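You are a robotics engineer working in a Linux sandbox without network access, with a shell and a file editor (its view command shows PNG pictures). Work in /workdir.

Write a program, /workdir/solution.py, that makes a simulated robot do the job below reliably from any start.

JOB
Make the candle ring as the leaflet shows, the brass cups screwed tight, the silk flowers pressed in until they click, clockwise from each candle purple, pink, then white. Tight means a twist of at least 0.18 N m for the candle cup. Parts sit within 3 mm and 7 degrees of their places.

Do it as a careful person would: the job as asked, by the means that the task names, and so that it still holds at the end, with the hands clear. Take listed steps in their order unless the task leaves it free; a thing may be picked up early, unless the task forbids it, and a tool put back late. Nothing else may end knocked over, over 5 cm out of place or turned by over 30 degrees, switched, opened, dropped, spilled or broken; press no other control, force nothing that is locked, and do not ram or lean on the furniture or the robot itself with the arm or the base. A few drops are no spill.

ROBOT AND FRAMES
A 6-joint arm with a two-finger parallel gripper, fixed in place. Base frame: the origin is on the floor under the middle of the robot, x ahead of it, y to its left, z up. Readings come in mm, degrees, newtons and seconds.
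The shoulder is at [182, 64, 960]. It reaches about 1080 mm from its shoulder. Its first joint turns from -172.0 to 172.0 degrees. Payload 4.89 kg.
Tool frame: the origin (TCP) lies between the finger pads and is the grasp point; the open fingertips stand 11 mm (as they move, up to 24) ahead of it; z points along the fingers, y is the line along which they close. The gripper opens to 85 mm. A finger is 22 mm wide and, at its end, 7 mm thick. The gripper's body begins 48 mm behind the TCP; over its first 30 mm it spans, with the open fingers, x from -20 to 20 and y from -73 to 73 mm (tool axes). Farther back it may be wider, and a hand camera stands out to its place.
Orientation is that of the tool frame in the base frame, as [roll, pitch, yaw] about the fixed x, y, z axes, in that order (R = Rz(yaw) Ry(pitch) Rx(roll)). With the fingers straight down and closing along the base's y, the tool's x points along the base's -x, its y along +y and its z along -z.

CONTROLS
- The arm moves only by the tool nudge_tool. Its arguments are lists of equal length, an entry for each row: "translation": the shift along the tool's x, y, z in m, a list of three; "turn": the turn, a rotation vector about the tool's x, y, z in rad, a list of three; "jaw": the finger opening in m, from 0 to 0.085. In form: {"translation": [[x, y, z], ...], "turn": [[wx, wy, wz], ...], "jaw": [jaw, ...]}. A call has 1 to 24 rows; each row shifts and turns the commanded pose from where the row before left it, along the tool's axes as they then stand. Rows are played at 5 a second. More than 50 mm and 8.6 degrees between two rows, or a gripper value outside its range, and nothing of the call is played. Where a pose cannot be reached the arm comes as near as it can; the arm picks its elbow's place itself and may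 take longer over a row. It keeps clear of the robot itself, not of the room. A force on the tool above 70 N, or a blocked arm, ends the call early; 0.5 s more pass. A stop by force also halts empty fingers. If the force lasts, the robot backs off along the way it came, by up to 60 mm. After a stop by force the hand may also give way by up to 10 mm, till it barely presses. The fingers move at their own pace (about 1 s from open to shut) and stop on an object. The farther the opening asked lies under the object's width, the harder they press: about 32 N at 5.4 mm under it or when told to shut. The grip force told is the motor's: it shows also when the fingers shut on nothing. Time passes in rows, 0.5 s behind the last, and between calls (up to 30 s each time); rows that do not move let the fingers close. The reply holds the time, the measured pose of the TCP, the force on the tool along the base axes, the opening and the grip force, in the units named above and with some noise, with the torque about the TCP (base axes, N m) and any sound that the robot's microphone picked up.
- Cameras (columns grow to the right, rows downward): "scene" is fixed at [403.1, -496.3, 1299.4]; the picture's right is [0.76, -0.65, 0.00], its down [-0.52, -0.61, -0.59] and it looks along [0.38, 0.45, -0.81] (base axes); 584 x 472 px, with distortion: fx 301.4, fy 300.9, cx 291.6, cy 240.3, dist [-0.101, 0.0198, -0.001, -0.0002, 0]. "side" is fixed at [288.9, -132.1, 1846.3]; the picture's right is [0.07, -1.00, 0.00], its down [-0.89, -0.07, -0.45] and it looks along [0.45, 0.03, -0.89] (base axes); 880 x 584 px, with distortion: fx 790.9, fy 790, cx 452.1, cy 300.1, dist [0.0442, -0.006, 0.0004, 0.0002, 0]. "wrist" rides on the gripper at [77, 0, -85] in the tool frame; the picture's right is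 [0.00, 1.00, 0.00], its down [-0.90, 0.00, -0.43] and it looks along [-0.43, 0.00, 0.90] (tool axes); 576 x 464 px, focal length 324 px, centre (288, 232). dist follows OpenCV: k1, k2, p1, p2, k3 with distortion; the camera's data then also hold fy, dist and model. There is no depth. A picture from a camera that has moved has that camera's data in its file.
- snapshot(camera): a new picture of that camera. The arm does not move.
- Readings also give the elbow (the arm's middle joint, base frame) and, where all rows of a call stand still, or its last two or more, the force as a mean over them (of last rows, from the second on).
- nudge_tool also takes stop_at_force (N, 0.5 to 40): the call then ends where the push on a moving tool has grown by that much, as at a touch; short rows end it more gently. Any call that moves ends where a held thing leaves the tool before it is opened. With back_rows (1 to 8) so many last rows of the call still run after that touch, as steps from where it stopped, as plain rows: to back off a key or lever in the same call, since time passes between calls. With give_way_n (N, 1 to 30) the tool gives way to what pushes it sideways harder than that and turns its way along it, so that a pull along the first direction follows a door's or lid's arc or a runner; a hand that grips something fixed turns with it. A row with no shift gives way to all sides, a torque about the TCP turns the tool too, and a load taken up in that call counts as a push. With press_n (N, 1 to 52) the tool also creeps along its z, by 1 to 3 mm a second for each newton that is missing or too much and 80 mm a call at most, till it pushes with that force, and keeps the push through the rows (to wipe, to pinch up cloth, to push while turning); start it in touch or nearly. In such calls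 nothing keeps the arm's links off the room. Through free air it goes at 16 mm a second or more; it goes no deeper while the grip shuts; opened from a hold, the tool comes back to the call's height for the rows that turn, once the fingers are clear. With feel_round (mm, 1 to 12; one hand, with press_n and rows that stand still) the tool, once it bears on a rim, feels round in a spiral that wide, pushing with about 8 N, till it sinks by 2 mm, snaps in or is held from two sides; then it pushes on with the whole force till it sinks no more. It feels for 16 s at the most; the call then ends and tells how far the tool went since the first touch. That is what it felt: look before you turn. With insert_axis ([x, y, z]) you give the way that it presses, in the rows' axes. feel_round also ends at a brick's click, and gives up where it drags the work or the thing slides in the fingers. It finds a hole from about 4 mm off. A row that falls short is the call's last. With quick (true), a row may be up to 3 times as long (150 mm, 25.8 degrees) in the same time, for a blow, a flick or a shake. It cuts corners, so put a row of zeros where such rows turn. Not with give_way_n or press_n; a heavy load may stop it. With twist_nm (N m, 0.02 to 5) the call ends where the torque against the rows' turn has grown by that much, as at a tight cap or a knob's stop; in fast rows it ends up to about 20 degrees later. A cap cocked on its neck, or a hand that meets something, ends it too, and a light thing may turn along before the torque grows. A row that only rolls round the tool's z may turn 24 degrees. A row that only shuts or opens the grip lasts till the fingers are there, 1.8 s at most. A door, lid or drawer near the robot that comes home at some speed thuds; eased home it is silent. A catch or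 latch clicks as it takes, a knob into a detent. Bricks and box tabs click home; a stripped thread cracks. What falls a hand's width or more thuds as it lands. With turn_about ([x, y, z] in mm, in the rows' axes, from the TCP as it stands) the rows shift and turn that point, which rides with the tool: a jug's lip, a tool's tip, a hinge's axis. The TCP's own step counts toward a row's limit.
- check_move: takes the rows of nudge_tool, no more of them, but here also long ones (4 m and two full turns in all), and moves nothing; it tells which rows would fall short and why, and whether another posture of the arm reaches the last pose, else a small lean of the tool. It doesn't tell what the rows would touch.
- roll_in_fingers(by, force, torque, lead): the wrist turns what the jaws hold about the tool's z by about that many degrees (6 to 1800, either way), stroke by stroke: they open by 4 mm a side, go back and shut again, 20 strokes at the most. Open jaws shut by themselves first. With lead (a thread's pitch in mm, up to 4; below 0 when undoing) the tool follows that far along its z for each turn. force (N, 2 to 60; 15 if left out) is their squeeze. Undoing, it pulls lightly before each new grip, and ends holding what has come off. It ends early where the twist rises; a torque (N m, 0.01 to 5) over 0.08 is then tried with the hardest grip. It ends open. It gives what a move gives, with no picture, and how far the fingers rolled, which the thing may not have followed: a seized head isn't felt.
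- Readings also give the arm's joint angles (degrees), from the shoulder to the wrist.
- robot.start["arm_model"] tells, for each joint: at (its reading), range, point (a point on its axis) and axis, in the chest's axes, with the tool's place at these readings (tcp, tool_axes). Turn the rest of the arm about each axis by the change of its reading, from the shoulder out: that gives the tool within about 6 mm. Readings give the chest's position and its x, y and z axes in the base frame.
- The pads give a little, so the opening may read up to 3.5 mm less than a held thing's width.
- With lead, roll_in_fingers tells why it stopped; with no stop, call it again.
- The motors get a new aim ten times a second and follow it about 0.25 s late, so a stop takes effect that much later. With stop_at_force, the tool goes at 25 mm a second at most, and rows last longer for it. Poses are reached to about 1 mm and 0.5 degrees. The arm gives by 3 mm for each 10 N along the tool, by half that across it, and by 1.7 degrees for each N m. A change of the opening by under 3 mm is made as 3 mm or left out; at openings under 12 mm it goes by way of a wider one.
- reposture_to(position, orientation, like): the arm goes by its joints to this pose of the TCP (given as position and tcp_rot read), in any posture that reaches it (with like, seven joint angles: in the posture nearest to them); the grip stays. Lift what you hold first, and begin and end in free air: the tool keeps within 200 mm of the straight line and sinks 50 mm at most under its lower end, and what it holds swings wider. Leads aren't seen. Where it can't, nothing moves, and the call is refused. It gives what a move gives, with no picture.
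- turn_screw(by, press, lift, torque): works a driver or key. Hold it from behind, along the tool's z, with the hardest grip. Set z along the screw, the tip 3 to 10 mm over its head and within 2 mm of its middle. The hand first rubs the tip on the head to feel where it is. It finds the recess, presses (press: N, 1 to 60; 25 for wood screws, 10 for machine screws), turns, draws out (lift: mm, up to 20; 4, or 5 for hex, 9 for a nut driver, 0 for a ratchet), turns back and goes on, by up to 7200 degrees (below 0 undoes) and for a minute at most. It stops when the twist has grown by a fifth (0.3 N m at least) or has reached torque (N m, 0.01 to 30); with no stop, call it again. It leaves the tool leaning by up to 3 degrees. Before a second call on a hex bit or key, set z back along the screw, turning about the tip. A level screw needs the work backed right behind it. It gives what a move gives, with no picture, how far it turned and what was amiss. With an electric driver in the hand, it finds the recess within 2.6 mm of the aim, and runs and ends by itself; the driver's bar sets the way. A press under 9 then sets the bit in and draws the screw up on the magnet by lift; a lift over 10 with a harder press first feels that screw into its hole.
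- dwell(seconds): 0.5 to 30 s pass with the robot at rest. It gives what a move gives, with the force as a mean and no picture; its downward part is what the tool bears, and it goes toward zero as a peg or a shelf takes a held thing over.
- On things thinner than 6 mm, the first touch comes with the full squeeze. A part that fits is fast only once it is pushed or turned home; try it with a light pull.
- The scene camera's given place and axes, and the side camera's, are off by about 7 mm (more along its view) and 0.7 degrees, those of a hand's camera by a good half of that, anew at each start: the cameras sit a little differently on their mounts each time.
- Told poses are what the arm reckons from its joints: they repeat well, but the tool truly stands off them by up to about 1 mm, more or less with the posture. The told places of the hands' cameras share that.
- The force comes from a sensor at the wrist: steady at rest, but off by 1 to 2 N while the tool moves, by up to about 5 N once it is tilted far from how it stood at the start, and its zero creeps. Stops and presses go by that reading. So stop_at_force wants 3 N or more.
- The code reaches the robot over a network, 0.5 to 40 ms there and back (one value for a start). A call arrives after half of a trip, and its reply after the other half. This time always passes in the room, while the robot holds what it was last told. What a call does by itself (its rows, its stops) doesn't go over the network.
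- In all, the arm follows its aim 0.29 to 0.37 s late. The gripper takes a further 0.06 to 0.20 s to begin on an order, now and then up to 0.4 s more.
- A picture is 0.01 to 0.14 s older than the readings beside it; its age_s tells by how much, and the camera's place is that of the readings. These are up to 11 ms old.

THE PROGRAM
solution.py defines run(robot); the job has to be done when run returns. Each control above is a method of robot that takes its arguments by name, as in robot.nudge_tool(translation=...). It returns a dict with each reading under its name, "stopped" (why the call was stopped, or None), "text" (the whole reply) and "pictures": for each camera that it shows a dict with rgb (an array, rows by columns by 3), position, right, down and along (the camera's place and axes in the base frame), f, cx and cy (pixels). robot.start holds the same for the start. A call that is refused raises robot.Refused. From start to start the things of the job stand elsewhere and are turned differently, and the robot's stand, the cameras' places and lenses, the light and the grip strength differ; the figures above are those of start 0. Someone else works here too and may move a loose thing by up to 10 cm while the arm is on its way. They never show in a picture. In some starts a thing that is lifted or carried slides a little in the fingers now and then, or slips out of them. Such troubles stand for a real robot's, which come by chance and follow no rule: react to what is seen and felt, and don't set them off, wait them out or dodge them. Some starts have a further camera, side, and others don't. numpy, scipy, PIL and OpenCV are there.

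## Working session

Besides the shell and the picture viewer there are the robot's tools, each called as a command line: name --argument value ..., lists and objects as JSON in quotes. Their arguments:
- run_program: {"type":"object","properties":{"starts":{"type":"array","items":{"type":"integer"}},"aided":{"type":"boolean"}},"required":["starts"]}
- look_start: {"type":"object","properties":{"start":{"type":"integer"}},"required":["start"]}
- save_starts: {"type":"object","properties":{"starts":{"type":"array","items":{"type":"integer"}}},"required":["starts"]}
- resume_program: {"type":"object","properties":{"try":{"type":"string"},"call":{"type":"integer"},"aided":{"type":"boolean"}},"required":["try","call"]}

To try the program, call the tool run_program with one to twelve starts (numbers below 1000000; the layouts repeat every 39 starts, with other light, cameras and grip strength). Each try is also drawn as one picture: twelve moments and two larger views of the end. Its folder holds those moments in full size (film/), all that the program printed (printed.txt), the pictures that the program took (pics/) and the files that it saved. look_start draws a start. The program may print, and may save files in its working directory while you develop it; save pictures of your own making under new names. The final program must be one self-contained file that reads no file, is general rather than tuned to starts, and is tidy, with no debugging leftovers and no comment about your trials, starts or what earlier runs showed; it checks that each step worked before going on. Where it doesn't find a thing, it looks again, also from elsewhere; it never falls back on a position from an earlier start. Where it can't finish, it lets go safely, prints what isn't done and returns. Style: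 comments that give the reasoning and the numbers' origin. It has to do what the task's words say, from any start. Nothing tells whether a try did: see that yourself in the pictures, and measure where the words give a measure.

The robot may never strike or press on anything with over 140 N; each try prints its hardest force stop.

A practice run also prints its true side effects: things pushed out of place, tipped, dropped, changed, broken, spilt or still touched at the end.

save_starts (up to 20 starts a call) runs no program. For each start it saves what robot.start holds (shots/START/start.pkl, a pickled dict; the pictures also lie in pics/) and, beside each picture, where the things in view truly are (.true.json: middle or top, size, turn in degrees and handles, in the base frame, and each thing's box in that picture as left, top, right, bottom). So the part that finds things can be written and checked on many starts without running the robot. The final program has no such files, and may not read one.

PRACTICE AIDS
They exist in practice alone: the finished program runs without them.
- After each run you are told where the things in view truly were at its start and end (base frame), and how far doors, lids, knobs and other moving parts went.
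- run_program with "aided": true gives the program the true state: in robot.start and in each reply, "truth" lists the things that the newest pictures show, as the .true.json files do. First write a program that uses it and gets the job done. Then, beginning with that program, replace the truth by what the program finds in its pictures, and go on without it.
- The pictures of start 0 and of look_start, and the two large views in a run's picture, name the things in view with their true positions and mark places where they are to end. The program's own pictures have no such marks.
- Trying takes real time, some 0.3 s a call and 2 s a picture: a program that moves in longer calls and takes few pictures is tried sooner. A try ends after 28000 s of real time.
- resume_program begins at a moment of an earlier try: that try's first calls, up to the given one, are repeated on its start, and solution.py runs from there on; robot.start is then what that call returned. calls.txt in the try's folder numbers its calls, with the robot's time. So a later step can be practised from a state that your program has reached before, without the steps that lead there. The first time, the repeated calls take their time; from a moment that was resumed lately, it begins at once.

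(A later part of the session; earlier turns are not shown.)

```bash
cd /workdir && cat src/c_plan.py
```

```text
# ------------------------------------------------------------------- parts

# Every part is round about its axis, and made of convex pieces: each a material
# and a list of (height over the foot, radius).
STEM = [("stem", [(0, 1.5), (1.5, 3), (14, 3)]), ("stem", [(14, 6.2), (17, 6.2)])]
PIECES = {
    "collar": [("hub", [(0, 11), (12, 11)]), ("leaf", [(4, 34), (7, 34)])],
    "cup": [("brass", [(0, 10), (12, 10)]), ("brass", [(12, 12.5), (14, 14), (36, 14)])],
    "candle": [("wax", [(0, 9.5), (4, 10.5), (108, 10.5), (120, 3)])],
    "pink": STEM + [("stem", [(17, 3), (26, 3.5)]),
                    ("pink", [(28, 11), (36, 20), (44, 26), (52, 21), (61, 10)])],
    "purple": STEM + [("stem", [(17, 6), (25, 8.5)]),
                      ("purple", [(25, 7), (29, 21), (33, 24), (38, 18), (40, 10)])],
    "white": STEM + [("stem", [(17, 6), (27, 6.8), (37, 6.8)]),
                     ("white", [(35, 8), (37, 23), (47, 24), (59, 18), (69, 4)])],
}
OUTLINES = {kind: np.array(sorted(point for _, piece in pieces for point in piece), float)
            for kind, pieces in PIECES.items()}
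FLOWERS = ("pink", "purple", "white")
# Height of a flower head's widest ring, where the fingers take it.
HEAD = {"pink": 42.0, "purple": 29.0, "white": 43.0}
HEAD_WIDTH = 52.5
# Height at which fingers 22 mm wide can take a flower's stem and stay under its head.
STALK = {"pink": 14.0, "purple": 12.0, "white": 17.0}
# A peg's tip blurs into the background, so a low view puts it this much too far off.
TIP_BLUR = {"pink": 0.6, "purple": 2.0, "white": 0.7}
WICK = 7.0
# Where a part's foot first meets its place, and where it ends, over the bench.
MOUTH = {"collar": STUD_TOP, "cup": STUD_TOP, "candle": 70.0, **dict.fromkeys(FLOWERS, SOCKET_TOP)}
SEAT = {"collar": MOSS_TOP, "cup": 34.0, "candle": 48.0,
        **dict.fromkeys(FLOWERS, SOCKET_TOP - PEG_LENGTH)}
# How far a part reaches down into its wooden holder.
SUNK = {"candle": STAND_TOP - 8.0, **dict.fromkeys(FLOWERS, PEG_LENGTH)}
# The tilts, other than upright, at which a part can come to rest; a flower lies on its peg
# and the rim of its head, on the side of its head, or on its top.
REST_TILTS = {"cup": (90, 180), "candle": (90,), "pink": (62, 130, 165), "purple": (54, 172),
              "white": (58, 105, 142)}
# Let go on its edge at this tilt, a collar falls upright and a flat-headed flower onto its peg.
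ON_EDGE = 72.0
# The heights and the radius of the patches of colour that give a loose part away.
PATCHES = {"collar": [((6,), 30), ((28,), 30)], "cup": [((15,), 15)], "candle": [((55, 80, 105), 12), ((10,), 12)],
           "pink": [((45,), 24)], "purple": [((32,), 22)], "white": [((55,), 22), ((25,), 22)]}

# The least share of a part that a picture has to match: about half of the usual.
SURE = {"collar": 0.38, "cup": 0.25, "candle": 0.25, "pink": 0.25, "purple": 0.25, "white": 0.25}


class Part:
    """A part's kind and pose: the middle of its foot, and the axis from there to its top."""

    def __init__(self, kind, foot, axis=UP):
        self.kind, self.foot, self.axis = kind, np.array(foot, float), unit(axis)
        self.outline = OUTLINES[kind]
        self.length = self.outline[:, 0].max()
        self.gap = None    # between two leaves of a collar that lies upside down

    def at(self, height):
        return self.foot + np.multiply.outer(height, self.axis)

    def spots(self, points):
        """Where points are that are given in the part's own frame, z along its axis."""
        return self.foot + points @ np.array([*square_to(self.axis), self.axis])

    @property
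    def middle(self):
        return self.at(HEAD.get(self.kind, self.length / 2))

    @property
    def colour(self):
        return PIECES[self.kind][-1][0]

    @property
    def tilt(self):
        return angle_between(self.axis, UP)

    def lowest(self):
        height, radius = self.outline.T
        return np.min(self.at(height)[:, 2] - radius * np.sin(np.radians(self.tilt)))

    def resting(self, spot, axis):
        """This part with the given axis, its middle over `spot`, just touching that level."""
        part = Part(self.kind, [0, 0, 0], axis)
        part.foot = np.asarray(spot) - np.r_[part.middle[:2], part.lowest()]
        return part

    def flipped(self):
        return Part(self.kind, self.at(self.length), -self.axis)

    def settled(self):
        """How this part ends up when it is let go."""
        if self.kind in FLOWERS:
            tilt = min((0, *REST_TILTS[self.kind]), key=lambda tilt: abs(tilt - self.tilt))
            return self.resting(np.r_[self.middle[:2], self.lowest()], tilted(tilt, bearing(self.axis)))
        if self.kind != "collar":
            return self
        way = np.copysign(1, self.axis[2])
        fallen = self.middle - 34 * (way - self.axis[2]) * unit(self.axis * [1, 1, 0])
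        return self.resting(np.r_[fallen[:2], self.lowest()], way * UP)

    def rolled(self):
        """Where a flower that has been laid down comes to lie if it rolls on over its head."""
        yaw = bearing(self.axis)
        spot = self.middle + 18 * heading(yaw)
        return self.resting(np.r_[spot[:2], self.lowest()], tilted(self.tilt + 47, yaw))

    def posts(self):
        """Upright cylinders that cover the part."""
        lean = np.sin(np.radians(self.tilt))
        height, radius = self.outline.T
        if lean < 0.2:
            widest = HEAD_WIDTH / 2 if self.kind in FLOWERS else radius.max()
            rim = self.at(height[radius > 0.85 * radius.max()])[:, 2].max() + 2
            core = min(widest, 11 if self.kind in ("collar", "candle") else 18)
            top = self.at(height)[:, 2].max() + WICK * (self.kind == "candle")
            return [(*self.middle[:2], widest, rim, 0), (*self.middle[:2], core, top, 0)]
        return [(*ball[:2], ball[3], ball[2] + ball[3], 0) for ball in self.balls()]

    def balls(self):
        """Balls along the axis that cover the part."""
        height, radius = self.outline.T
        steps = np.linspace(4, self.length - 8, max(2, int(self.length / 14)))
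        sizes = [np.interp(np.linspace(s - 5, s + 5, 5), height, radius).max() for s in steps]
        return np.c_[self.at(steps), np.maximum(sizes, 5)]

    def moved(self, shift, swing=(0.0, 0.0)):
        """This part shifted, and turned about its middle by two angles square to its axis."""
        axis = unit(self.axis + np.radians(swing) @ np.array(square_to(self.axis)))
        height = (self.middle - self.foot) @ self.axis
        return Part(self.kind, self.middle + shift - height * axis, axis)

    def seen_from(self, p, axes):
        """This part in the frame of a tool pose."""
        return Part(self.kind, (self.foot - p) @ axes, self.axis @ axes)

    def carried_to(self, p, axes):
        """Where this part, given in the tool frame, is at a tool pose."""
        return Part(self.kind, p + axes @ self.foot, axes @ self.axis)


def tilted(tilt, yaw):
    return np.sin(np.radians(tilt)) * heading(yaw) + np.cos(np.radians(tilt)) * UP


class Grasp:
    """A way to hold a part: the fingers close square to its axis, at a height over its foot.

    `slant` is the angle from the fingers' direction to the part's foot, positive towards
    the camera. The fingertips reach `depth` past the axis, which lies `aside` of their
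    middle. An `endwise` grasp closes along the axis. `part` is the part in the tool frame.
    A grasp with the fingers' corners alone is less sure; its `risk` counts against its room.
    """

    def __init__(self, kind, height, width, slant, depth, gap, aside=0.0, endwise=False):
        self.width, self.opening, self.risk = width, width + gap, abs(aside) / 2
        axis = heading(slant) if endwise else -tilted(slant, 0.0)
        self.part = Part(kind, [aside, 0, tip_reach(width) - depth] - height * axis, axis)


def both_ways(slants):
    return [sign * slant for slant in slants for sign in ((1, -1) if slant % 180 else (1,))]


def hub_grasp(slant):
    """A collar's hub stands 4 mm over the leaves; leaning fingers take it with their lowest corners."""
    aside = np.interp(abs(slant), (0, 14, 45), (0, 7, 10))
    height = 8.6 + (11 - aside) * np.sin(np.radians(abs(slant)))
    return Grasp("collar", height, 22, slant, 0, 12, aside=aside * np.sign(slant))


def final_grasps(kind):
    """Grasps that bring a part to its place, the best first."""
    if kind in FLOWERS:
        # At a slant, so that the camera sees the peg under the head.
        return [Grasp(kind, HEAD[kind], HEAD_WIDTH, slant, 11, 15) for slant in (30, 36, 42, 48, 54, 24)]
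    if kind == "candle":
        return [Grasp(kind, 98, 21, slant, 8, 18) for slant in both_ways((0, 15, 30, 42, 54))]
    if kind == "cup":
        # Straight, since the wrist has to screw it on.
        return [Grasp(kind, 26, 28, 0, 10, 14)]
    return [hub_grasp(slant) for slant in both_ways((0, 7, 14, 21, 28))]


def side_grasps(kind, tight=False):
    """Grasps for moving or turning a part on the bench.

    Tight ones are for a part in a corner: less deep, with less play, and also off centre.
    """
    def across(height, width, slants, depth, gap, asides=(0, 7, -7)):
        if tight:
            return [Grasp(kind, height, width, slant, depth - 3 - 2 * (depth > 6), 8.5, aside)
                    for slant in both_ways(slants) for aside in asides]
        return [Grasp(kind, height, width, slant, depth, gap) for slant in both_ways(slants)]

    if kind == "cup":
        return (across(24, 28, range(0, 181, 6), 5, 12)
                + [Grasp(kind, 18, 36, slant, 5, 14, endwise=True) for slant in (90, -90)])
    if kind == "collar":
        # Upside down, its hub is flush with the leaves: only the fingers' corners reach it,
        # through two gaps. Upright fingers nest between the leaves' tips, 65 mm apart.
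        return ([hub_grasp(slant) for slant in both_ways(range(0, 46, 9))]
                + [Grasp(kind, 2.4, 22, 180 + slant, 0, 12, aside=9.5 * np.sign(slant))
                   for slant in both_ways((45, 54))]
                + [Grasp(kind, 8.4, 65, 180, 0, 20)])
    if kind == "candle":
        return [grasp for height in ((16, 34, 52, 70, 94) if tight else (70,))
                for grasp in across(height, 21, range(30, 151, 10), 5, 14, (0,))]
    # The stem is easier to get at than a head that rests on the bench. Fingers that come
    # along it have to go deeper to reach the shoulder over the peg.
    return (across(HEAD[kind], HEAD_WIDTH, range(0, 181, 10), 8, 15)
            + across(STALK[kind], 13, range(84, 151, 6), 5, 18, (0,))
            + across(STALK[kind] + 4, 13, (160, 170, 180), 5, 18, (0,)))


def rest_axes(kind):
    """The ways in which a part can be set down on the bench."""
    if kind in FLOWERS:
        standing, tilts = [], REST_TILTS[kind] + (ON_EDGE,) * (kind != "white")
    else:
        standing, tilts = ([UP, -UP], [ON_EDGE]) if kind == "collar" else ([UP], [90])
    return standing + [tilted(tilt, yaw) for tilt in tilts for yaw in range(0, 360, 30)]


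# ---------------------------------------------------------------- planning

Stance = namedtuple("Stance", "room p axes")    # a tool pose and its clearance


class Planner:
    """Chooses grasps, places and viewpoints by reach and clearance."""

    SPINS = np.arange(0, 360, 7.5)
    BACK = 45.0      # the hand comes in from this far back along its fingers
    LIFT = 35.0      # and takes a part straight up by this much
    ENOUGH = 14.0    # more clearance than this earns little
    LEAST = 1.0

    def __init__(self, arm):
        self.arm, self.kinematics = arm, arm.kinematics

    def rate(self, p, axes, opening, obstacles):
        """Least clearance at poses, on the way in to them and on the way up; -inf out of reach."""
        rating = np.full(len(p), -np.inf)
        z = axes[..., 2]
        stops = np.stack([p, p - z * self.BACK / 2, p - z * self.BACK, p + self.LIFT * UP], 1)
        q, ok = self.kinematics.joints(stops, np.repeat(axes[:, None], 4, 1))
        ok = ok.all(1) & (np.ptp(q[..., 5], axis=1) < 90) & (z[:, 2] < -0.4)
        if ok.any():
            rating[ok] = obstacles.room(self.kinematics, q[ok], opening).min(1)
        return rating

    def stance(self, held, part, opening, obstacles, like=None):
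        """The best tool pose that has a held part (tool frame) at a part's pose.

        Only the turn about the part's axis is free; with `like` it is the one nearest
        to those tool axes. Where a part has gaps, the fingers close along them.
        """
        own, target = (np.column_stack([*square_to(x.axis), x.axis]) for x in (held, part))
        axes = turn(part.axis, self.SPINS) @ target @ own.T
        if like is not None:
            alike = np.einsum("nij,ij->n", axes, like).argmax()
            axes = turn(part.axis, np.arange(-4, 4.1, 0.25)) @ axes[alike]
            axes = axes[[np.einsum("nij,ij->n", axes, like).argmax()]]
        elif part.gap is not None:
            off = np.arctan2(np.cross(axes[0, :, 1], part.gap) @ part.axis, axes[0, :, 1] @ part.gap)
            axes = turn(part.axis, np.degrees(off) + np.arange(0, 360, 60)) @ axes[0]
        p = part.foot - axes @ held.foot
        room = self.rate(p, axes, opening, obstacles)
        # Among roomy poses prefer level fingers, an upright hand and little wrist travel.
        roll = self.kinematics.joints(p, axes)[0][:, 5]
        merit = (np.minimum(room, self.ENOUGH) + 0.1 * np.minimum(room, 40)
                 - 8 * np.abs(axes[:, 2, 1]) - 2 * axes[:, 2, 2]
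                 - 0.004 * np.abs(roll - self.arm.q[5]))
        k = np.argmax(merit)
        return Stance(room[k], p[k], axes[k])

    def direct(self, part, target, obstacles):
        """(clearance, grasp) of the best grasp that takes a part and brings it to its place."""
        best = (-np.inf, None)
        for grasp in final_grasps(part.kind):
            room = self.stance(grasp.part, part, grasp.opening, obstacles).room
            if room > best[0]:
                room = min(room, self.stance(grasp.part, target, grasp.opening, obstacles).room)
            # A grasp farther down the list has to be clearly roomier.
            if room > best[0] + 2 or room >= self.LEAST > best[0]:
                best = (room, grasp)
            if best[0] >= self.ENOUGH / 2:
                break
        return best

    def regrasp(self, part, target, stations, obstacles):
        """(grasp, resting pose) from which a part can go to its place, or else gets nearer to that."""
        grasps = side_grasps(part.kind)
        rests = [part.resting(spot, axis) for spot in stations for axis in rest_axes(part.kind)]

        def room(grasp, pose):
            return self.stance(grasp.part, pose, grasp.opening, obstacles).room

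        def usable(pairs):
            return sorted((pair for pair in pairs if pair[0] >= self.LEAST), key=lambda pair: -pair[0])

        def best_move(takes, goals):
            best, best_merit = None, -np.inf
            for onward, rest in goals:
                for take, grasp in takes:
                    if min(onward, self.ENOUGH) + 2 * min(take, self.ENOUGH) <= best_merit + 1:
                        break
                    put = self.stance(grasp.part, rest, grasp.opening, obstacles)
                    merit = (min(onward, self.ENOUGH) + 2 * min(take, put.room, self.ENOUGH)
                             - 20 * abs(put.axes[2, 1]) - grasp.risk)
                    if put.room >= self.LEAST and merit > best_merit:
                        best, best_merit = (grasp, rest), merit
            return best

        def promise(rest):
            """The room for going on from a rest; it counts less if the part may roll out of it."""
            onward = min(self.direct(rest.settled(), target, obstacles)[0], self.ENOUGH)
            if onward > self.LEAST and part.kind in FLOWERS:
                if rest.tilt > 90:
                    return self.LEAST
                if part.kind == "white" and self.direct(rest.rolled(), target, obstacles)[0] < 3:
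                    return self.LEAST + onward / 2
            return onward

        def stepping_stones():
            """The rests from which one more move leads to one of the best goals."""
            seconds = usable((max(room(grasp, rest) for _, rest in goals[:6]), grasp) for grasp in grasps)
            return usable((max([min(put, room(grasp, rest.settled())) for put, grasp in seconds], default=0),
                           rest) for rest in rests)

        goals, stones = usable((promise(rest), rest) for rest in rests), None
        for choice in (grasps, side_grasps(part.kind, tight=True)):
            takes = usable((room(grasp, part), grasp) for grasp in choice)
            move = best_move(takes, goals)
            if move is None and takes and goals:
                stones = stepping_stones() if stones is None else stones
                move = best_move(takes, stones)
            if move is not None:
                return move
        raise Trouble("no room to take the %s" % part.kind)

    def viewpoint(self, target, eye, line, distance, obstacles, slope, yaws=None, unlike=()):
        """A tool pose whose camera, at `eye`, has a target along `line` (both in the tool frame).

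        It looks down at about `slope` from the vertical, past the obstacles, and from
        another side than the directions in `unlike`.
        """
        yaws = np.arange(0, 360, 15) if yaws is None else yaws
        yaw, lean, far = (grid.ravel() for grid in np.meshgrid(
            yaws, np.arange(-55, 46, 5), distance * np.array([1, 1.25, 1.6])))
        axes = tool_axes(yaw, lean)
        sight = axes @ line
        p = target - axes @ eye - far[:, None] * sight
        q, ok = self.kinematics.joints(p, axes)
        ok &= np.abs(angle_between(sight, -UP) - slope) < 26
        if not ok.any():
            raise Trouble("no viewpoint within reach")
        p, axes, sight, q, far = p[ok], axes[ok], sight[ok], q[ok], far[ok]
        if self.arm.load is None:    # the fingers may close there next, so nothing may be between them
            room = np.min([obstacles.room(self.kinematics, q, width) for width in (OPEN, 45, 10)], 0)
        else:
            room = obstacles.room(self.kinematics, q, self.arm.width, self.arm.load)
        beam = target - np.arange(25, 150, 12)[:, None] * sight[:, None]
        merit = (5 * np.minimum(room, 25) + 1.5 * np.minimum(obstacles.gaps(beam, 0).min(1), 25)
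                 - np.abs(angle_between(sight, -UP) - slope) - 50 * far / distance
                 - 0.06 * np.abs(q - self.arm.q).max(1))
        for other in unlike:
            merit += 1.5 * np.minimum(angle_between(sight, other), 50)
        k = np.argmax(merit)
        if room[k] < 10:
            raise Trouble("no free viewpoint")
        return p[k], axes[k]
```

```bash
cd /workdir && cat src/d_see.py
```

```text
# ---------------------------------------------------------------- pictures

def ramp(value, zero, one):
    return np.clip((value - zero) / (one - zero), 0, 1)


def blur(image, sigma):
    return cv2.GaussianBlur(image, (0, 0), sigma)


def disc(radius):
    return cv2.getStructuringElement(cv2.MORPH_ELLIPSE, (2 * radius + 1, 2 * radius + 1))


def fill_hull(canvas, points, value):
    """Fill the convex hull of picture points, to an eighth of a pixel."""
    fixed = np.clip(points * 8, -3e4, 3e4).round().astype(np.int32)
    cv2.fillConvexPoly(canvas, cv2.convexHull(fixed), value, cv2.LINE_8, 3)


class Camera:
    """The wrist camera's lens, its mount in the tool frame, and its white balance."""

    def __init__(self, picture, p, axes):
        self.focal = np.array([picture["f"], picture.get("fy") or picture["f"]])
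        self.centre = np.array([picture["cx"], picture["cy"]], float)
        self.place = axes.T @ (np.array(picture["position"]) - p)
        told = np.column_stack([picture["right"], picture["down"], picture["along"]])
        self.frame = Rotation.from_matrix(axes.T @ told).as_matrix()
        self.grey = np.ones(3)

    def balance(self, pixels):
        """Take the middle colour of some pixels for grey."""
        grey = np.median(np.reshape(pixels, (-1, 3)), 0) + 0.5
        self.grey = grey / grey[1]

    @property
    def sight(self):
        """The line, in the tool frame, through the middle of what the fingers leave free."""
        return self.frame @ unit([0, -0.13, 1])


class View:
    """A wrist picture with the tool's pose, and how likely each pixel shows each material."""

    def __init__(self, camera, rgb, p, axes, opening):
        self.camera, self.rgb, self.p, self.axes, self.opening = camera, rgb, p, axes, opening
        self.shape = rgb.shape[:2]

    @property
    def eye(self):
        return self.p + self.axes @ self.camera.place

    def project(self, points):
        local = (points - self.eye) @ (self.axes @ self.camera.frame)
        return self.camera.centre + self.camera.focal * local[..., :2] / np.maximum(local[..., 2:], 5)

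    def ray(self, pixels):
        flat = (np.asarray(pixels, float) - self.camera.centre) / self.camera.focal
        local = np.concatenate([flat, np.ones_like(flat[..., :1])], -1)
        return unit(local @ (self.axes @ self.camera.frame).T)

    def on_level(self, pixels, z):
        ray = self.ray(pixels)
        return self.eye + ray * (z - self.eye[2]) / np.minimum(ray[..., 2:], -0.05)

    def sample(self, image, points):
        """An image's values at a grid of points in space; zero outside the picture."""
        pixels = self.project(points).astype(np.float32)
        return cv2.remap(image, pixels[..., 0], pixels[..., 1], cv2.INTER_LINEAR)

    def shows(self, spot, radius):
        return self.sample(self.clear, level_grid(spot, radius, radius)).min() > 0.9

    def shows_part(self, part):
        """Whether a part's main colour lies all along where its axis should be."""
        material, piece = PIECES[part.kind][-1]
        points = part.at(np.linspace(piece[0][0] + 8, part.length - 5, 12))[None]
        return self.sample(self.maps[material], points).mean() > 0.6

    @cached_property
    def clear(self):
        """One where the gripper does not hide the scene."""
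        half, tip = self.opening / 2, tip_reach(self.opening)
        finger = [(11.8, half - 0.5, half + 8, tip + 1), (12, half - 0.5, half + 14, tip - 20),
                  (14, half - 0.5, half + 20, tip - 38)]
        links = [(15, half - 0.5, half + 20, tip - 32), (20, half - 1, half + 27, tip - 50),
                 (20, half - 6, 66, -58)]
        clear = np.ones(self.shape, np.float32)
        for side in (1, -1):
            for body in (finger, links):
                corners = [(sx * x, side * y, z) for x, *ys, z in body for y in ys for sx in (1, -1)]
                fill_hull(clear, self.project(self.p + np.array(corners) @ self.axes.T), 0.0)
        return clear

    @cached_property
    def maps(self):
        """Likelihoods from two log colour ratios, which exposure and shade hardly change.

        With the bench as grey, (red, yellow) measure about: moss (-0.23, 0.69), a collar's
        leaves (-0.17, 0.47), its hub and the stems (-0.22, 0.3), brass (0.25, 1.0), wood
        (0.19, 0.39), wax (0.04, 0.12), pink (0.45, 0.07), purple (0.5, -0.12), white
        petals (0, 0.05 to 0.14); texture tells these from wax.
        """
        r, g, b = np.moveaxis(np.log(blur(self.rgb / self.camera.grey, 0.8) + 6), -1, 0)
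        red, yellow = r - g, (r + g) / 2 - b
        hue = np.degrees(np.arctan2(yellow, red))
        strength = np.hypot(red, yellow)
        # Petals show both ridges and creases, which a shadow or an edge does not.
        light = (r + g) / 2
        ridges, creases = (blur(cv2.morphologyEx(light, kind, disc(4)), 2.5)
                           for kind in (cv2.MORPH_TOPHAT, cv2.MORPH_BLACKHAT))
        rough = np.minimum(ridges, creases)
        olive = ramp(blur(yellow - red, 1.2), 0.022, 0.045) * ramp(red, 0.11, 0.07) * ramp(red, -0.13, -0.05)
        green, bluish = ramp(red, -0.05, -0.13), ramp(hue, 114, 119)
        moss = (1 - bluish) * ramp(yellow, 0.55, 0.63)
        # Pink and purple part at a hue of about 0; in deep shade both look warmer.
        rosy = ramp(hue - np.interp(r, (3.0, 4.0, 4.8), (8, 0, -4)), -2, 2)
        # Wax is the brightest thing here, and loses its tint where it is overexposed.
        glare = ramp(blur(self.rgb.max(-1), 0.8).astype(float), 243, 250)
        maps = {
            "green": green,
            "stem": green * (1 - moss),
            "hub": green * bluish,
            "leaf": green * (1 - bluish - moss),
            "brass": ramp(yellow, 0.48, 0.64) * ramp(red, 0.0, 0.08) * ramp(hue + 25 * yellow, 66, 74),
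            "wood": ramp(strength, 0.24, 0.34) * ramp(strength, 0.66, 0.54)
                    * ramp(np.abs(hue - 64), 14, 8),
            "wax": np.maximum(ramp(yellow, 0.05, 0.09) * ramp(np.abs(hue - 72), 30, 18), glare)
                   * ramp(yellow, 0.3, 0.2),
            # Dark petals lose their outermost pixel to the bright bench.
            "pink": cv2.dilate(ramp(red, 0.11, 0.19) * ramp(hue, 52, 44) * rosy, disc(1)),
            "purple": cv2.dilate(ramp(red, 0.12, 0.24) * (1 - rosy), disc(1)),
            "white": cv2.morphologyEx(ramp(rough, 0.008, 0.018) * olive, cv2.MORPH_OPEN, disc(2)),
        }
        return {name: (image * self.clear).astype(np.float32) for name, image in maps.items()}


def level_grid(centre, half, step):
    """A level square grid of points about a centre; rows run along x, columns along y."""
    half = np.broadcast_to(half, 2)
    x, y = (np.arange(-h, h + step / 2, step) for h in half)
    return centre + np.stack(np.broadcast_arrays(x[:, None], y[None, :], 0.0), -1)


def hollowness(view, grid, radius):
    """How much darker than its surround a round spot is, at each point of a level grid."""
    cells = radius / norm(grid[0, 1] - grid[0, 0])
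    light = view.sample(view.rgb[..., 1].astype(np.float32), grid)
    around = blur(light, cells)
    in_sight = blur(view.sample(view.clear, grid), cells) > 0.97
    return (around - blur(light, cells / 2)) / (around + 3) * in_sight


def dark_dot(view, guess, within, radius=3.3):
    """The middle of a dark round hole in a level face near a guess, or None."""
    grid = level_grid(guess, within + 3 * radius, 0.25)
    depth = hollowness(view, grid, radius)
    peak = np.unravel_index(np.argmax(np.where(norm(grid - guess) < within, depth, -np.inf)),
                            depth.shape)
    round_it = depth[peak[0] - 2:peak[0] + 3, peak[1] - 2:peak[1] + 3]
    if depth[peak] < 0.1 or round_it.max() > depth[peak] or round_it.min() <= 0:
        return None
    return grid[peak]


def triangulate(eyes, rays):
    """The point nearest to some lines of sight."""
    across = np.eye(3) - rays[:, :, None] * rays[:, None, :]
    return np.linalg.solve(across.sum(0), np.einsum("nij,nj->i", across, eyes))


# -------------------------------------------------------------------- ring

def spot_ring(view):
    """The ring's middle on the bench, roughly, from its outline's size; None if not seen whole."""
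    green = cv2.morphologyEx((view.maps["green"] > 0.4).astype(np.uint8), cv2.MORPH_CLOSE, disc(1))
    green = cv2.morphologyEx(green, cv2.MORPH_OPEN, disc(4))
    outlines, family = cv2.findContours(green, cv2.RETR_CCOMP, cv2.CHAIN_APPROX_NONE)
    holes = [k for k in range(len(outlines)) if family[0, k, 3] >= 0]
    if not holes:
        return None
    hole = max(holes, key=lambda k: cv2.contourArea(outlines[k]))
    # Lay both edges on a level 1 m under the camera; the known size then gives the true one.
    inner, outer = (view.on_level(outlines[k][:, 0], view.eye[2] - 1000)
                    for k in (hole, family[0, hole, 3]))
    middle = inner.mean(0)
    inner, outer = (np.median(norm(edge - middle)) for edge in (inner, outer))
    if not 0.28 < inner / outer < 0.58 or outer < 170:
        return None
    return view.eye + (middle - view.eye) * (RING_RADIUS + RING_HALF_WIDTH) / outer - 12 * UP


class Ring:
    """The ring's pose, and what has been fitted to its twelve places, counted clockwise."""

    DOT = SOCKET_TOP - 0.5    # the height at which a socket's hole looks darkest

    def __init__(self, centre):
        self.centre, self.yaw = np.array(centre, float), 0.0
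        self.fitted = {place: [] for place in range(12)}

    def place(self, number, height=0.0):
        return self.centre + RING_RADIUS * heading(self.yaw - 30.0 * number) + height * UP

    def open_sockets(self):
        return [k for k in range(12) if k % 4 and not self.fitted[k]]

    def seated(self, kind, number):
        return Part(kind, self.place(number, SEAT[kind]))

    def parts(self):
        return [self.seated(kind, k) for k, kinds in self.fitted.items() for kind in kinds]

    def shows(self, kind, spot):
        """Whether a fitted part of a kind is what shows at a spot."""
        own = [k for k, kinds in self.fitted.items() if kind in kinds]
        reach = 45.0 if kind == "candle" else 24.0
        return any(norm((spot - self.place(k))[:2]) < reach for k in own)

    def landmarks(self):
        """The cup or flower at each place that has one."""
        return {k: self.seated(kind, k) for k, kinds in self.fitted.items() for kind in kinds
                if kind == "cup" or kind in FLOWERS}

    def find(self, view):
        """Coarse pose from one picture: the band gives the middle, what stands on it the turn."""
        landmarks = self.landmarks()
        colours = {"green", "brass"} | {part.colour for part in landmarks.values()}
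        grid = level_grid(self.centre + 12 * UP, 330, 2.0)
        seen = view.sample(view.clear, grid)
        covered = view.sample(np.max([view.maps[name] for name in colours], 0), grid) - 0.5 * seen
        out = norm(level_grid(np.zeros(3), 180, 2.0)) - RING_RADIUS
        band = np.where(np.abs(out) < RING_HALF_WIDTH, 1.0, -1.0 * (out < RING_HALF_WIDTH + 14))
        match = cv2.filter2D(covered, -1, band.astype(np.float32), borderType=cv2.BORDER_CONSTANT)
        peak = np.unravel_index(match.argmax(), match.shape)
        if match[peak] < 0.12 * np.abs(band).sum():
            raise Trouble("the ring is not in sight")
        self.centre[:2] = grid[peak][:2]

        # Then try all turns, and shifts of up to 16 mm, for the right look of all twelve places.
        def evidence(place):
            if place in landmarks:
                part = landmarks[place]
                grid = level_grid(np.r_[self.centre[:2], part.middle[2]], 140, 1.0)
                shown = blur(view.sample(view.maps[part.colour], grid), 9.0)
                return shown * (2 if part.kind == "cup" else 1)
            if place % 4:
                dots = hollowness(view, level_grid(self.centre + self.DOT * UP, 140, 1.0), 3.3)
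                return blur(cv2.dilate(np.clip(dots, 0, 0.25), disc(1)), 1.0) * 4
            grid = level_grid(self.centre + (STUD_TOP - 5) * UP, 140, 1.0)
            return 2 * blur(view.sample(view.maps["brass"], grid), 3.0)

        yaws = self.yaw + np.arange(-60, 60, 0.5)
        votes = np.zeros((len(yaws), 33, 33))
        for place in range(12):
            image = evidence(place)
            corners = (RING_RADIUS * heading(yaws - 30 * place)[:, :2] + 124).round().astype(int)
            votes += [image[i:i + 33, j:j + 33] for i, j in corners]
        best = np.unravel_index(votes.argmax(), votes.shape)
        if votes[best] < 1.5:
            raise Trouble("the ring's studs are not in sight")
        self.yaw = yaws[best[0]]
        self.centre[:2] += np.array(best[1:]) - 16.0

    def follow(self, view, *screens):
        """Find the ring anew, in case it has been moved."""
        before = self.centre.copy(), self.yaw
        try:
            self.find(view)
            if not self.track(view, *screens):
                raise Trouble("the ring's places are not in sight")
        except Trouble:
            self.centre, self.yaw = before
            raise

    def dots(self, view, within):
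        found = {k: dark_dot(view, self.place(k, self.DOT), within) for k in self.open_sockets()}
        return {k: dot for k, dot in found.items() if dot is not None}

    def in_view(self, view, number, height, screens):
        """Whether a picture shows a place, past the fingers, its neighbours and other screens."""
        point = self.place(number, height)
        others = [part for part in self.parts() if part.kind != "collar"
                  and norm((part.foot - point)[:2]) > 1]
        beam = np.linspace(point, view.eye, 40)[:, None]
        return view.shows(point, 8) and not any(
            np.any(norm(beam - balls[:, :3]) < balls[:, 3])
            for balls in (part.balls() for part in others + list(screens)))

    def shift_onto(self, marks, eye):
        """Move the pose onto measured places, each (spot, its error); those that then agree.

        A picture tells nothing along its lines of sight, so there the old pose counts:
        between two looks the ring creeps by a millimetre or two.
        """
        before = np.r_[self.centre[:2], self.yaw]

        def misses(pose):
            self.centre[:2], self.yaw = pose[:2], pose[2]
            off = [np.cross(np.r_[(self.place(k) - spot)[:2], 0], unit(spot - eye)) / error
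                   for k, (spot, error) in marks.items()]
            return np.r_[np.ravel(off), (pose - before) / [2.0, 2.0, 1.0]]

        off = misses(least_squares(misses, before, loss="soft_l1").x)
        return [k for k, miss in zip(marks, off[:-3].reshape(-1, 3)) if norm(miss) < 3]

    def track(self, view, *screens):
        """Trim the pose by the holes, cups and flowers in a picture; false if they are not there."""
        expected = [k for k in self.open_sockets() if self.in_view(view, k, self.DOT, screens)]
        marks = {k: (dot, 0.4) for k, dot in self.dots(view, 5.0).items() if k in expected}
        for k, part in self.landmarks().items() if len(marks) < 4 else ():
            if self.in_view(view, k, part.middle[2] - self.centre[2], screens):
                expected.append(k)
                model = Silhouette(part.kind, [view], self.centre[2] + SOCKET_TOP)
                found = model.climb(lambda x: part.moved([*x, 0]), (0, 0), (2, 2), 3)[1]
                if model.match(found)[0] > 0.3 and norm(found.foot - part.foot) < 8:
                    marks[k] = (found.middle, 0.6 if part.kind == "cup" else 1.5)
        before = self.centre.copy(), self.yaw
        if len(self.shift_onto(marks, view.eye)) >= 0.45 * len(expected):
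            return True
        self.centre, self.yaw = before
        return False


def calibrate(camera, ring, views):
    """Fit the camera's mount and the ring's pose to the socket holes seen from all sides."""
    place, frame = camera.place, camera.frame

    def pixels_off(x):
        camera.place = place + x[:3]
        camera.frame = frame @ Rotation.from_rotvec(x[3:6], degrees=True).as_matrix()
        ring.centre[:2], ring.yaw = x[6:8], x[8]
        return np.array([view.project(ring.place(k, ring.DOT)) - pixel for view, k, pixel in sightings])

    def misses(x):
        # Holes are read to 0.3 px, and a far miss counts little, for it is no hole.
        # The mount is told to some 4 mm and 0.4 degrees.
        off = np.ravel(pixels_off(x)) / 0.3
        return np.r_[off / (1 + (off / 3) ** 2) ** 0.25, x[:3] / 4, x[3:6] / 0.4]

    # With the told mount each picture puts the ring elsewhere. After a first fit they
    # agree, and the holes are read again where they are then expected.
    x = None
    for within in (5.5, 5.5, 3.0):
        sightings = []
        for view in views:
            if x is None:
                ring.find(view)
            sightings += [(view, k, view.project(dot)) for k, dot in ring.dots(view, within).items()]
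        if len(sightings) < 5 * len(views):
            break
        x = least_squares(misses, np.r_[np.zeros(6), ring.centre[:2], ring.yaw] if x is None else x).x
        good = np.sum(norm(pixels_off(x)) < 1.5)
    else:
        if good >= 6 * len(views):
            return
    camera.place, camera.frame = place, frame
    raise Trouble("the camera's pictures of the ring do not agree")
```

```bash
cd /workdir && cat src/e_find.py
```

```text
# ------------------------------------------------------------ finding parts

class Model:
    """Scores poses of one kind of part against some pictures."""

    def score(self, part):
        raise NotImplementedError

    def climb(self, pose, start, steps, halvings=4, cost=lambda x: 0.0):
        """Pattern search over the numbers that `pose` turns into a part; (score, part)."""
        x, steps = np.array(start, float), np.diag(np.array(steps, float))
        best = self.score(pose(x)) - cost(x)
        for _ in range(halvings):
            for _ in range(12):
                before = best
                for step in steps:
                    for trial in (x + step, x - step):
                        score = self.score(pose(trial)) - cost(trial)
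                        if score > best:
                            x, best = trial, score
                            break
                if best == before:
                    break
            steps = steps / 2
        return best, pose(x)

    def loosen(self, part, halvings=4):
        """The best pose near a given one, whatever holds it up; (score, part)."""
        return self.climb(lambda x: part.moved(x[:3], x[3:]), np.zeros(5), (3, 3, 3, 8, 8), halvings)


class Silhouette(Model):
    """Scores poses of one kind of part by how its drawn outline matches some pictures.

    A pixel inside the outline counts for the pose if it shows the piece's material and
    against it if not. The same material in a band just outside counts against it too,
    so that nothing fits into a larger thing of its colour.
    """

    BAND = 3.0
    STEM_WEIGHT = 3.0    # a stem is small but tells which way its flower points

    def __init__(self, kind, views, hidden_below=-np.inf):
        self.kind, self.views, self.hidden_below = kind, views, hidden_below
        materials = list(dict.fromkeys(material for material, _ in PIECES[kind]))
        weights = [self.STEM_WEIGHT, 1.0] if kind in FLOWERS else [1.0]
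        # Things that may stand in front of the part count little against it.
        screens = {"wax", *FLOWERS, *["wood"] * (kind == "cup")} - set(materials)
        if kind in ("white", "candle"):
            screens -= {"white", "wax"}    # the two are too alike to screen each other
        # Layer 0 is empty; each material then has one layer for its band and one for its inside.
        self.layers, self.open = [], []
        for view in views:
            unscreened = view.clear - 0.7 * np.max([view.maps[name] for name in screens], 0)
            self.open.append(np.max([unscreened] + [view.maps[name] for name in materials], 0))
            layers = [0 * view.clear]
            for material, weight in zip(materials, weights):
                shown = view.maps[material]
                layers += [-weight * shown, weight * (2 * shown - self.open[-1])]
            self.layers.append(layers)
        self.worth = np.r_[0, np.ravel([(0, weight) for weight in weights])]
        circle = heading(np.arange(0, 360, 22.5))
        self.shapes = []    # layer, points in the part's frame
        for grow in (self.BAND, 0.0):
            for material, piece in PIECES[kind]:
                height, radius = np.array(piece, float).T
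                height[[0, -1]] += -grow, grow
                points = (radius + grow)[:, None, None] * 1.01 * circle + height[:, None, None] * UP
                self.shapes.append((2 * materials.index(material) + 1 + (grow == 0),
                                    points.reshape(-1, 3)))
        self.points = np.vstack([points for _, points in self.shapes])
        self.cuts = np.cumsum([len(points) for _, points in self.shapes])[:-1]

    def draw(self, part, view):
        """The layers' numbers in a window of the picture, and that window."""
        points = part.spots(self.points)
        points[:, 2] = np.maximum(points[:, 2], self.hidden_below)
        pixels = view.project(points)
        low = np.clip(np.floor(pixels.min(0)), 0, view.shape[::-1]).astype(int)
        high = np.clip(np.ceil(pixels.max(0)) + 1, 0, view.shape[::-1]).astype(int)
        canvas = np.zeros(np.maximum(high - low, 0)[::-1], np.uint8)
        if canvas.size:
            shapes = list(zip([layer for layer, _ in self.shapes], np.split(pixels - low, self.cuts)))
            count = len(shapes) // 2
            nearest_last = 1 if (view.eye - part.middle) @ part.axis > 0 else -1
            for layer, hull in shapes[:count] + shapes[count:][::nearest_last]:
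                fill_hull(canvas, hull, layer)
        return canvas, np.s_[low[1]:high[1], low[0]:high[0]]

    def score(self, part):
        total = 0.0
        for view, layers in zip(self.views, self.layers):
            canvas, window = self.draw(part, view)
            for layer in range(1, len(layers) if canvas.size else 0):
                total += layers[layer][window][canvas == layer].sum()
        return total

    def swivel(self, part):
        """The best pose of a flower with its head near this one's, wherever its stem points."""
        height = np.mean([h for h, _ in PIECES[self.kind][-1][1]])
        head = part.at(height)
        axes = [tilted(tilt, yaw) for tilt in range(10, 180, 20)
                for yaw in np.arange(0, 360, 20 / np.sin(np.radians(tilt)))]
        poses = sorted((Part(self.kind, head - height * axis, axis) for axis in axes), key=self.score)
        return max((self.loosen(pose, 3) for pose in [part] + poses[-3:]), key=lambda fit: fit[0])[1]

    def match(self, part):
        """The score as a share of the best possible, for each picture."""
        shares = []
        for view, layers, unscreened in zip(self.views, self.layers, self.open):
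            canvas, window = self.draw(part, view)
            got = sum(layers[layer][window][canvas == layer].sum() for layer in range(len(layers)))
            worth = self.worth[canvas]
            shares.append(got / max((worth * unscreened[window]).sum(), 0.4 * worth.sum(), 30))
        return np.array(shares)


class Rosette(Model):
    """Scores poses of a collar, on any ground and either way up.

    Its leaves are irregular, so no outline is drawn. They lie in a shallow dish round
    the hub, and all pictures have to agree on which points of that dish are leaf.
    """

    CIRCLE = heading(np.arange(0, 360, 4))

    def __init__(self, views):
        self.views = views
        self.images = [np.dstack([view.maps["leaf"], view.maps["hub"], view.clear,
                                  np.log(view.rgb[..., 1] + np.float32(6))]) for view in views]
        radii = np.arange(14, 36, 1.5)[:, None, None]
        self.dish = radii * self.CIRCLE + np.interp(radii, (14, 20, 26), (4.5, 5.7, 6.7)) * UP
        # Two circles inside the hole in the hub's face, and three on the face itself.
        self.face = np.array([1.0, 2.2, 5.0, 7.5, 10.0])[:, None, None] * self.CIRCLE

    def facing(self, part):
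        return unit([view.eye - part.middle for view in self.views]) @ part.axis

    def match(self, part):
        """For each picture, how well the leaves and the hub match, from 0 to about 1."""
        samples = [view.sample(image, part.spots(np.vstack([self.face + part.length * top * UP, self.dish])))
                   for view, image, top in zip(self.views, self.images, self.facing(part) > 0)]
        leaf, hub, clear, light = np.moveaxis(samples, -1, 0)
        hole = ramp(light[:, 2].mean(1) - light[:, :2].mean((1, 2)), 0, 0.8)
        leaf, clear = leaf[:, 5:], clear[:, 5:]
        agreed = (leaf * clear).sum(0) / np.maximum(clear.sum(0), 0.01)
        # Leaves cover some 60 % of the dish.
        leaves = ((leaf - 1.2 * np.abs(leaf - agreed)) * clear).mean((1, 2))
        leaves /= 0.6 * np.maximum(clear.mean((1, 2)), 0.5)
        hub = hub[:, 2:5].mean((1, 2)) * (0.6 + 0.4 * hole)
        return (np.minimum(leaves, 1) + hub) / 2

    def score(self, part):
        # Seen edge-on, any green streak would match.
        return np.mean(self.match(part) * ramp(np.abs(self.facing(part)), 0.1, 0.55))

    def rise(self, part):
        """How far the leaves rise from hub to tips: 2 mm, or -2 upside down.

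        Each band of the dish lies at the height where its edges agree best in all pictures.
        """
        reds = [blur(np.log(view.rgb[..., 0] + np.float32(6)), 0.6) for view in self.views]
        edges = [red - blur(red, 2.5) for red in reds]
        heights = np.arange(0, 12, 0.25)

        def level(radii):
            band = radii[:, None, None] * self.CIRCLE
            return heights[np.argmin([
                np.std([view.sample(image, part.spots(band + height * UP))
                        for view, image in zip(self.views, edges)], 0).mean() for height in heights])]

        return level(np.arange(24, 36, 0.5)) - level(np.arange(13, 18, 0.5))

    def gap(self, part):
        """The direction from the hub to a gap between the six leaves."""
        leaf = sum(view.sample(view.maps["leaf"], part.spots(self.dish[4:13])).sum(0) for view in self.views)
        wave = leaf @ np.exp(6j * np.radians(bearing(self.CIRCLE)))
        return part.spots(heading(np.angle(wave, deg=True) / 6 + 30)) - part.foot


class Bench:
    """What stands on the bench: the loose parts, their wooden holders and the leaflet."""

    def __init__(self, ring):
        self.ring = ring
        self.parts, self.holders, self.leaflet = [], [], None
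        self.duds = []    # spots where a closer look did not bear out a find
        # Points known to lie over the bench.
        self.extent = (ring.centre + 155 * heading(np.arange(0, 360, 30)))[:, :2]

    @property
    def level(self):
        return self.ring.centre[2]

    def floor(self, spot):
        """The height of what a part at a spot rests on, and whether that is a holder."""
        for centre, yaw, half, top in self.holders:
            if np.all(np.abs((spot - centre) @ turn(UP, yaw))[:2] < half - 6):
                return top, True
        on_moss = abs(norm((spot - self.ring.centre)[:2]) - RING_RADIUS) < RING_HALF_WIDTH - 10
        return self.level + MOSS_TOP * on_moss, False

    def bears(self, collar):
        """Whether a collar lies flat on the bare bench; only there is its tilt known exactly."""
        return collar.axis[2] > 0.999 and collar.lowest() < self.level + 1

    def obstacles(self, without=None):
        """The shapes to keep clear of, one loose part left out."""
        shapes, ring = Obstacles(self.level), self.ring
        shapes.front = self.extent[:, 0].min()
        # Felt with a fingertip: the moss, and the leaves that slope off it on both sides.
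        shapes.posts += [(*ring.centre[:2], half, self.level + top, RING_RADIUS - 2)
                         for half, top in ((45, MOSS_TOP + 2.5), (52, 15))]
        shapes.posts += [(*ring.place(k)[:2], 8, self.level + STUD_TOP, 0) for k in range(12)]
        for part in self.parts + ring.parts():
            if part is not without:
                shapes.posts += part.posts()
        shapes.blocks += self.holders
        if self.leaflet is not None:
            shapes.solids.append(self.leaflet)
        # What lies beyond the work is not mapped: keep low things and walls at bay there.
        for way in (heading(0), heading(90), heading(-90)):
            end = (self.extent @ way[:2]).max()
            shapes.solids.append(np.array([np.r_[-way, -end - 130], np.r_[UP, self.level + 200]]))
            shapes.solids.append(np.array([np.r_[-way, -end - (220 if way[0] > 0.5 else 330)]]))
        return shapes

    def stations(self, obstacles, near, count=4):
        """Roomy spots on the bench, well inside the area where things were seen to stand."""
        grid = level_grid(self.ring.centre, (300, 620), 15).reshape(-1, 3)
        outline = cv2.convexHull(self.extent.astype(np.float32))
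        inside = np.array([cv2.pointPolygonTest(outline, (x, y), True) for x, y, _ in grid])
        free = np.minimum(obstacles.gaps(grid, 0), inside + 25)
        out = norm(grid[:, :2])
        merit = (np.minimum(free, 85) - 0.25 * np.maximum(np.abs(out - 690) - 110, 0)
                 - 0.02 * norm(grid - near))
        # The ring's middle has to stay bare: held parts are measured against it.
        merit[(free < 40) | (norm(grid - self.ring.centre) < RING_RADIUS)] = -np.inf
        spots = []
        while len(spots) < count and np.isfinite(merit.max()):
            spots.append(grid[merit.argmax()])
            merit[norm(grid - spots[-1]) < 70] = -np.inf
        return spots

    def fit(self, kind, spot, views, halvings=4):
        """The resting pose near a spot that best matches the pictures; (matches, part)."""
        if kind == "collar":
            return self.fit_collar(spot, views, halvings)
        floor, in_holder = self.floor(spot)
        model = Silhouette(kind, views, floor)
        blank = Part(kind, spot)
        sunk = SUNK.get(kind, 0.0) * in_holder

        def standing(x):
            return Part(kind, [x[0], x[1], floor - sunk])

        def leaning(x):
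            return blank.resting([x[0], x[1], floor], tilted(x[3] if len(x) > 3 else tilt, x[2]))

        fits = [model.climb(standing, spot[:2], (4, 4), halvings)]
        for tilt in REST_TILTS[kind]:
            starts = [np.r_[spot[:2], yaw] for yaw in range(0, 360 if tilt < 180 else 1, 20)]
            starts.sort(key=lambda x: -model.score(leaning(x)))
            # A cup's two ends look alike until it is well centred, so try it both ways round.
            for start in [starts[0]] + [starts[0] + [0, 0, 180]] * (kind == "cup" and tilt < 180):
                if kind in FLOWERS:
                    score, part = model.climb(leaning, np.r_[start, tilt], (4, 4, 12, 10), halvings)
                else:
                    score, part = model.climb(leaning, start, (4, 4, 12), halvings)
                if kind not in FLOWERS or part.tilt > 40:
                    # Seen from its head, a lying flower is much like a standing one.
                    fits.append((score - (0.07 if kind in FLOWERS else 0.02) * abs(score), part))
        score, part = max(fits, key=lambda fit: fit[0])
        if halvings > 2 and (part.tilt > 0 or model.match(part).min() < 0.35):
            # It may lean on something; close pictures from two sides can tell.
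            free_score, free = model.loosen(part, halvings)
            if kind in FLOWERS:
                free_score, free = Silhouette(kind, views).loosen(model.swivel(free), halvings)
            if free_score > score + 0.15 * abs(score):
                part = free
        return model.match(part), part

    def fit_collar(self, spot, views, halvings):
        """Like `fit`. A collar that has been dropped may lean on things or lie upside down."""
        model, blank = Rosette(views), Part("collar", spot)
        score, part = model.climb(lambda x: Part("collar", [*x, self.floor(np.r_[x, 0])[0]]),
                                  spot[:2], (4, 4), halvings + 1)
        fits = [model.loosen(part, halvings)]
        if fits[0][0] < 0.6:
            tilts = (30, 65) if halvings > 2 else (30,)
            axes = [UP] + [tilted(tilt, yaw) for tilt in tilts for yaw in range(0, 360, 60)]
            fits += [model.loosen(blank.resting([*spot[:2], self.level + height], axis), 2)
                     for axis in axes for height in (0, MOSS_TOP)]
        free_score, free = model.loosen(max(fits, key=lambda fit: fit[0])[1], halvings)
        if free_score > score + 0.06:
            part = free
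        if part.axis[2] < 0:
            part = part.flipped()
        if halvings > 2 and model.rise(part) < 0:
            part = part.flipped()
            part.gap = model.gap(part)
        return model.match(part), part

    def recentre(self, part, views):
        """A part shifted over its support to match the pictures; (matches, part)."""
        model = (Rosette(views) if part.kind == "collar" else
                 Silhouette(part.kind, views, self.floor(part.middle)[0]))
        part = model.climb(lambda x: part.moved([*x, 0]), (0, 0), (2, 2))[1]
        return model.match(part), part

    def in_sight(self, views, grid):
        """For each picture, where on a grid the fingers and the leaflet leave the view free."""
        sights = [view.sample(view.clear, grid) for view in views]
        if self.leaflet is not None:
            front, sides = self.leaflet[0], self.leaflet[1:]
            behind = grid @ front[:3] - front[3]
            for view, sight in zip(views, sights):
                ahead = view.eye @ front[:3] - front[3]
                cross = view.eye + (grid - view.eye) * (ahead / (ahead - np.minimum(behind, 0)))[..., None]
                sight *= (behind > 0) | ((cross @ sides[:, :3].T - sides[:, 3]).max(-1) > -8)
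        return sights

    def spots(self, kind, views, centre, half):
        """Where patches of a kind's colour and size show in all pictures, the clearest first."""
        step = 2.5
        material = PIECES[kind][-1][0]
        found = []
        for heights, radius in PATCHES[kind]:
            shown = []
            for height in heights:
                grid = level_grid(np.r_[centre[:2], self.level + height], half, step)
                sights = self.in_sight(views, grid)
                maps = [view.sample(view.maps[material], grid) for view in views]
                shown.append(sum(a * b for a, b in zip(maps, sights)) / (sum(sights) + 0.2))
            shown = np.min(shown, 0).astype(np.float32)
            patch = blur(shown, 0.6 * radius / step) - blur(shown, 1.5 * radius / step)
            peaks = (patch == cv2.dilate(patch, disc(int(24 / step)))) & (patch > 0.1)
            found += zip(patch[peaks], grid[peaks])
        spots = []
        for _, spot in sorted(found, key=lambda pair: -pair[0]):
            if all(norm((spot - other)[:2]) > 20 for other in spots):
                spots.append(spot)
        return spots

    def best_views(self, views, spot, count=3):
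        """The nearest pictures that show the surroundings of a spot."""
        grid = level_grid(spot, 25, 12.5)
        clear = [view for view, sight in zip(views, self.in_sight(views, grid)) if sight.mean() > 0.9]
        return sorted(clear, key=lambda view: norm(view.eye - spot))[:count]

    def find_holders(self, views):
        step = 2.5
        self.holders = []
        for top, areas in ((BOARD_TOP, (2.5e4, 7e4)), (STAND_TOP, (6e3, 2e4))):
            grid = level_grid(self.ring.centre + [60, 0, top], (340, 700), step)
            wood, bare = 0.0, 0.0
            for view, sight in zip(views, self.in_sight(views, grid)):
                covered = sum(view.maps[name] for name in ("wax",) + FLOWERS)
                wood = wood + view.sample(view.maps["wood"], grid) * sight
                bare = bare + view.sample(np.clip(1 - covered - view.maps["wood"], 0, 1), grid) * sight
            mask = cv2.morphologyEx((wood > 2 * bare + 0.3).astype(np.uint8), cv2.MORPH_OPEN, disc(2))
            mask = cv2.morphologyEx(mask, cv2.MORPH_CLOSE, disc(3))
            for outline in cv2.findContours(mask, cv2.RETR_EXTERNAL, cv2.CHAIN_APPROX_NONE)[0]:
                points = grid[outline[:, 0, 1], outline[:, 0, 0], :2].astype(np.float32)
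                centre, size, yaw = cv2.minAreaRect(points)
                if areas[0] < size[0] * size[1] < areas[1]:
                    self.holders.append((np.r_[centre, 0], yaw, np.array(size) / 2 + 1,
                                         self.level + top))

    def find_leaflet(self, views):
        """Triangulate print that several pictures show, and box in the sheet that it lies on."""
        sift = cv2.SIFT_create(contrastThreshold=0.02)
        marks = [sift.detectAndCompute(cv2.cvtColor(view.rgb, cv2.COLOR_RGB2GRAY),
                                       (view.clear > 0).astype(np.uint8)) for view in views]
        points = []
        for i, j in combinations(range(len(views)), 2):
            eyes = np.array([views[i].eye, views[j].eye])
            if not 60 < norm(eyes[0] - eyes[1]) < 330 or not (marks[i][0] and marks[j][0]):
                continue
            for pair in cv2.BFMatcher(crossCheck=True).match(marks[i][1], marks[j][1]):
                rays = np.array([views[i].ray(marks[i][0][pair.queryIdx].pt),
                                 views[j].ray(marks[j][0][pair.trainIdx].pt)])
                if angle_between(*rays) > 8:
                    point = triangulate(eyes, rays)
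                    if angle_between(point - eyes, rays).max() < 0.2:
                        points.append(point)
        points = np.reshape(points, (-1, 3))
        offset = points - self.ring.centre
        points = points[(offset[:, 0] > 100) & (offset[:, 2] > 15) & (norm(offset) < 700)]
        if len(points) < 25:
            return
        trios = points[np.random.default_rng(0).integers(len(points), size=(600, 3))]
        normals = unit(np.cross(trios[:, 1] - trios[:, 0], trios[:, 2] - trios[:, 0]))
        near = np.abs(np.einsum("nk,nmk->nm", normals, points - trios[:, :1])) < 3
        upright = (np.abs(normals[:, 2]) < 0.8) & (norm(normals) > 0.5)
        sheet = points[near[np.argmax(near.sum(1) * upright)]]
        if len(sheet) < 25:
            return
        middle = sheet.mean(0)
        normal = np.linalg.svd(sheet - middle, full_matrices=False)[2][2]
        normal *= np.sign((views[0].eye - middle) @ normal)
        along = unit(np.cross(UP, normal))
        sheet = sheet[np.abs((sheet - middle) @ along) < 230]
        # The print stops some 20 mm short of the sheet's edges.
        self.leaflet = np.array([np.r_[normal, normal @ middle + 2]] + [
            np.r_[way, (sheet @ way).max() + 24] for way in (along, -along, UP)])

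    def may_lie_at(self, kind, spot):
        """False for spots in or behind the leaflet, and at fitted parts of the same kind."""
        if self.leaflet is not None and np.max(self.leaflet[:, :3] @ spot - self.leaflet[:, 3]) < 8:
            return False
        return not self.ring.shows(kind, spot)

    def survey(self, views, missing):
        """Find the holders and as many loose parts as are still missing; true if all were found."""
        self.find_holders(views)
        found = []
        for kind, count in missing.items():
            # Beyond this the arm does not reach.
            spots = self.spots(kind, views, self.ring.centre + [30, 0, 0], (310, 660)) if count else []
            for spot in [spot for spot in spots if self.may_lie_at(kind, spot)][:count + 4]:
                chosen = self.best_views(views, spot)
                if chosen:
                    matches, part = self.fit(kind, spot, chosen, halvings=2)
                    doubts = sum(norm(part.middle - dud) < 25 for dud in self.duds)
                    match = np.sort(matches)[-2:].mean()    # something may hide it in one picture
                    if match > 0.6 * SURE[kind] and self.may_lie_at(kind, part.middle):
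                        found.append((match - 0.15 * doubts, part))
        self.parts, wanted, sure = [], dict(missing), True
        for match, part in sorted(found, key=lambda pair: -pair[0]):
            if wanted[part.kind] and all(norm(part.middle - other.middle) > 24 for other in self.parts):
                self.parts.append(part)
                wanted[part.kind] -= 1
                sure &= match > SURE[part.kind]
        corners = [centre + turn(UP, yaw) @ [sx * half[0], sy * half[1], 0]
                   for centre, yaw, half, _ in self.holders for sx in (1, -1) for sy in (1, -1)]
        self.extent = np.vstack([self.extent] + [spot[:2] for spot in corners]
                                + [part.middle[:2] for part in self.parts])
        return sure and not any(wanted.values()) and len(self.holders) >= 2 and self.leaflet is not None
```

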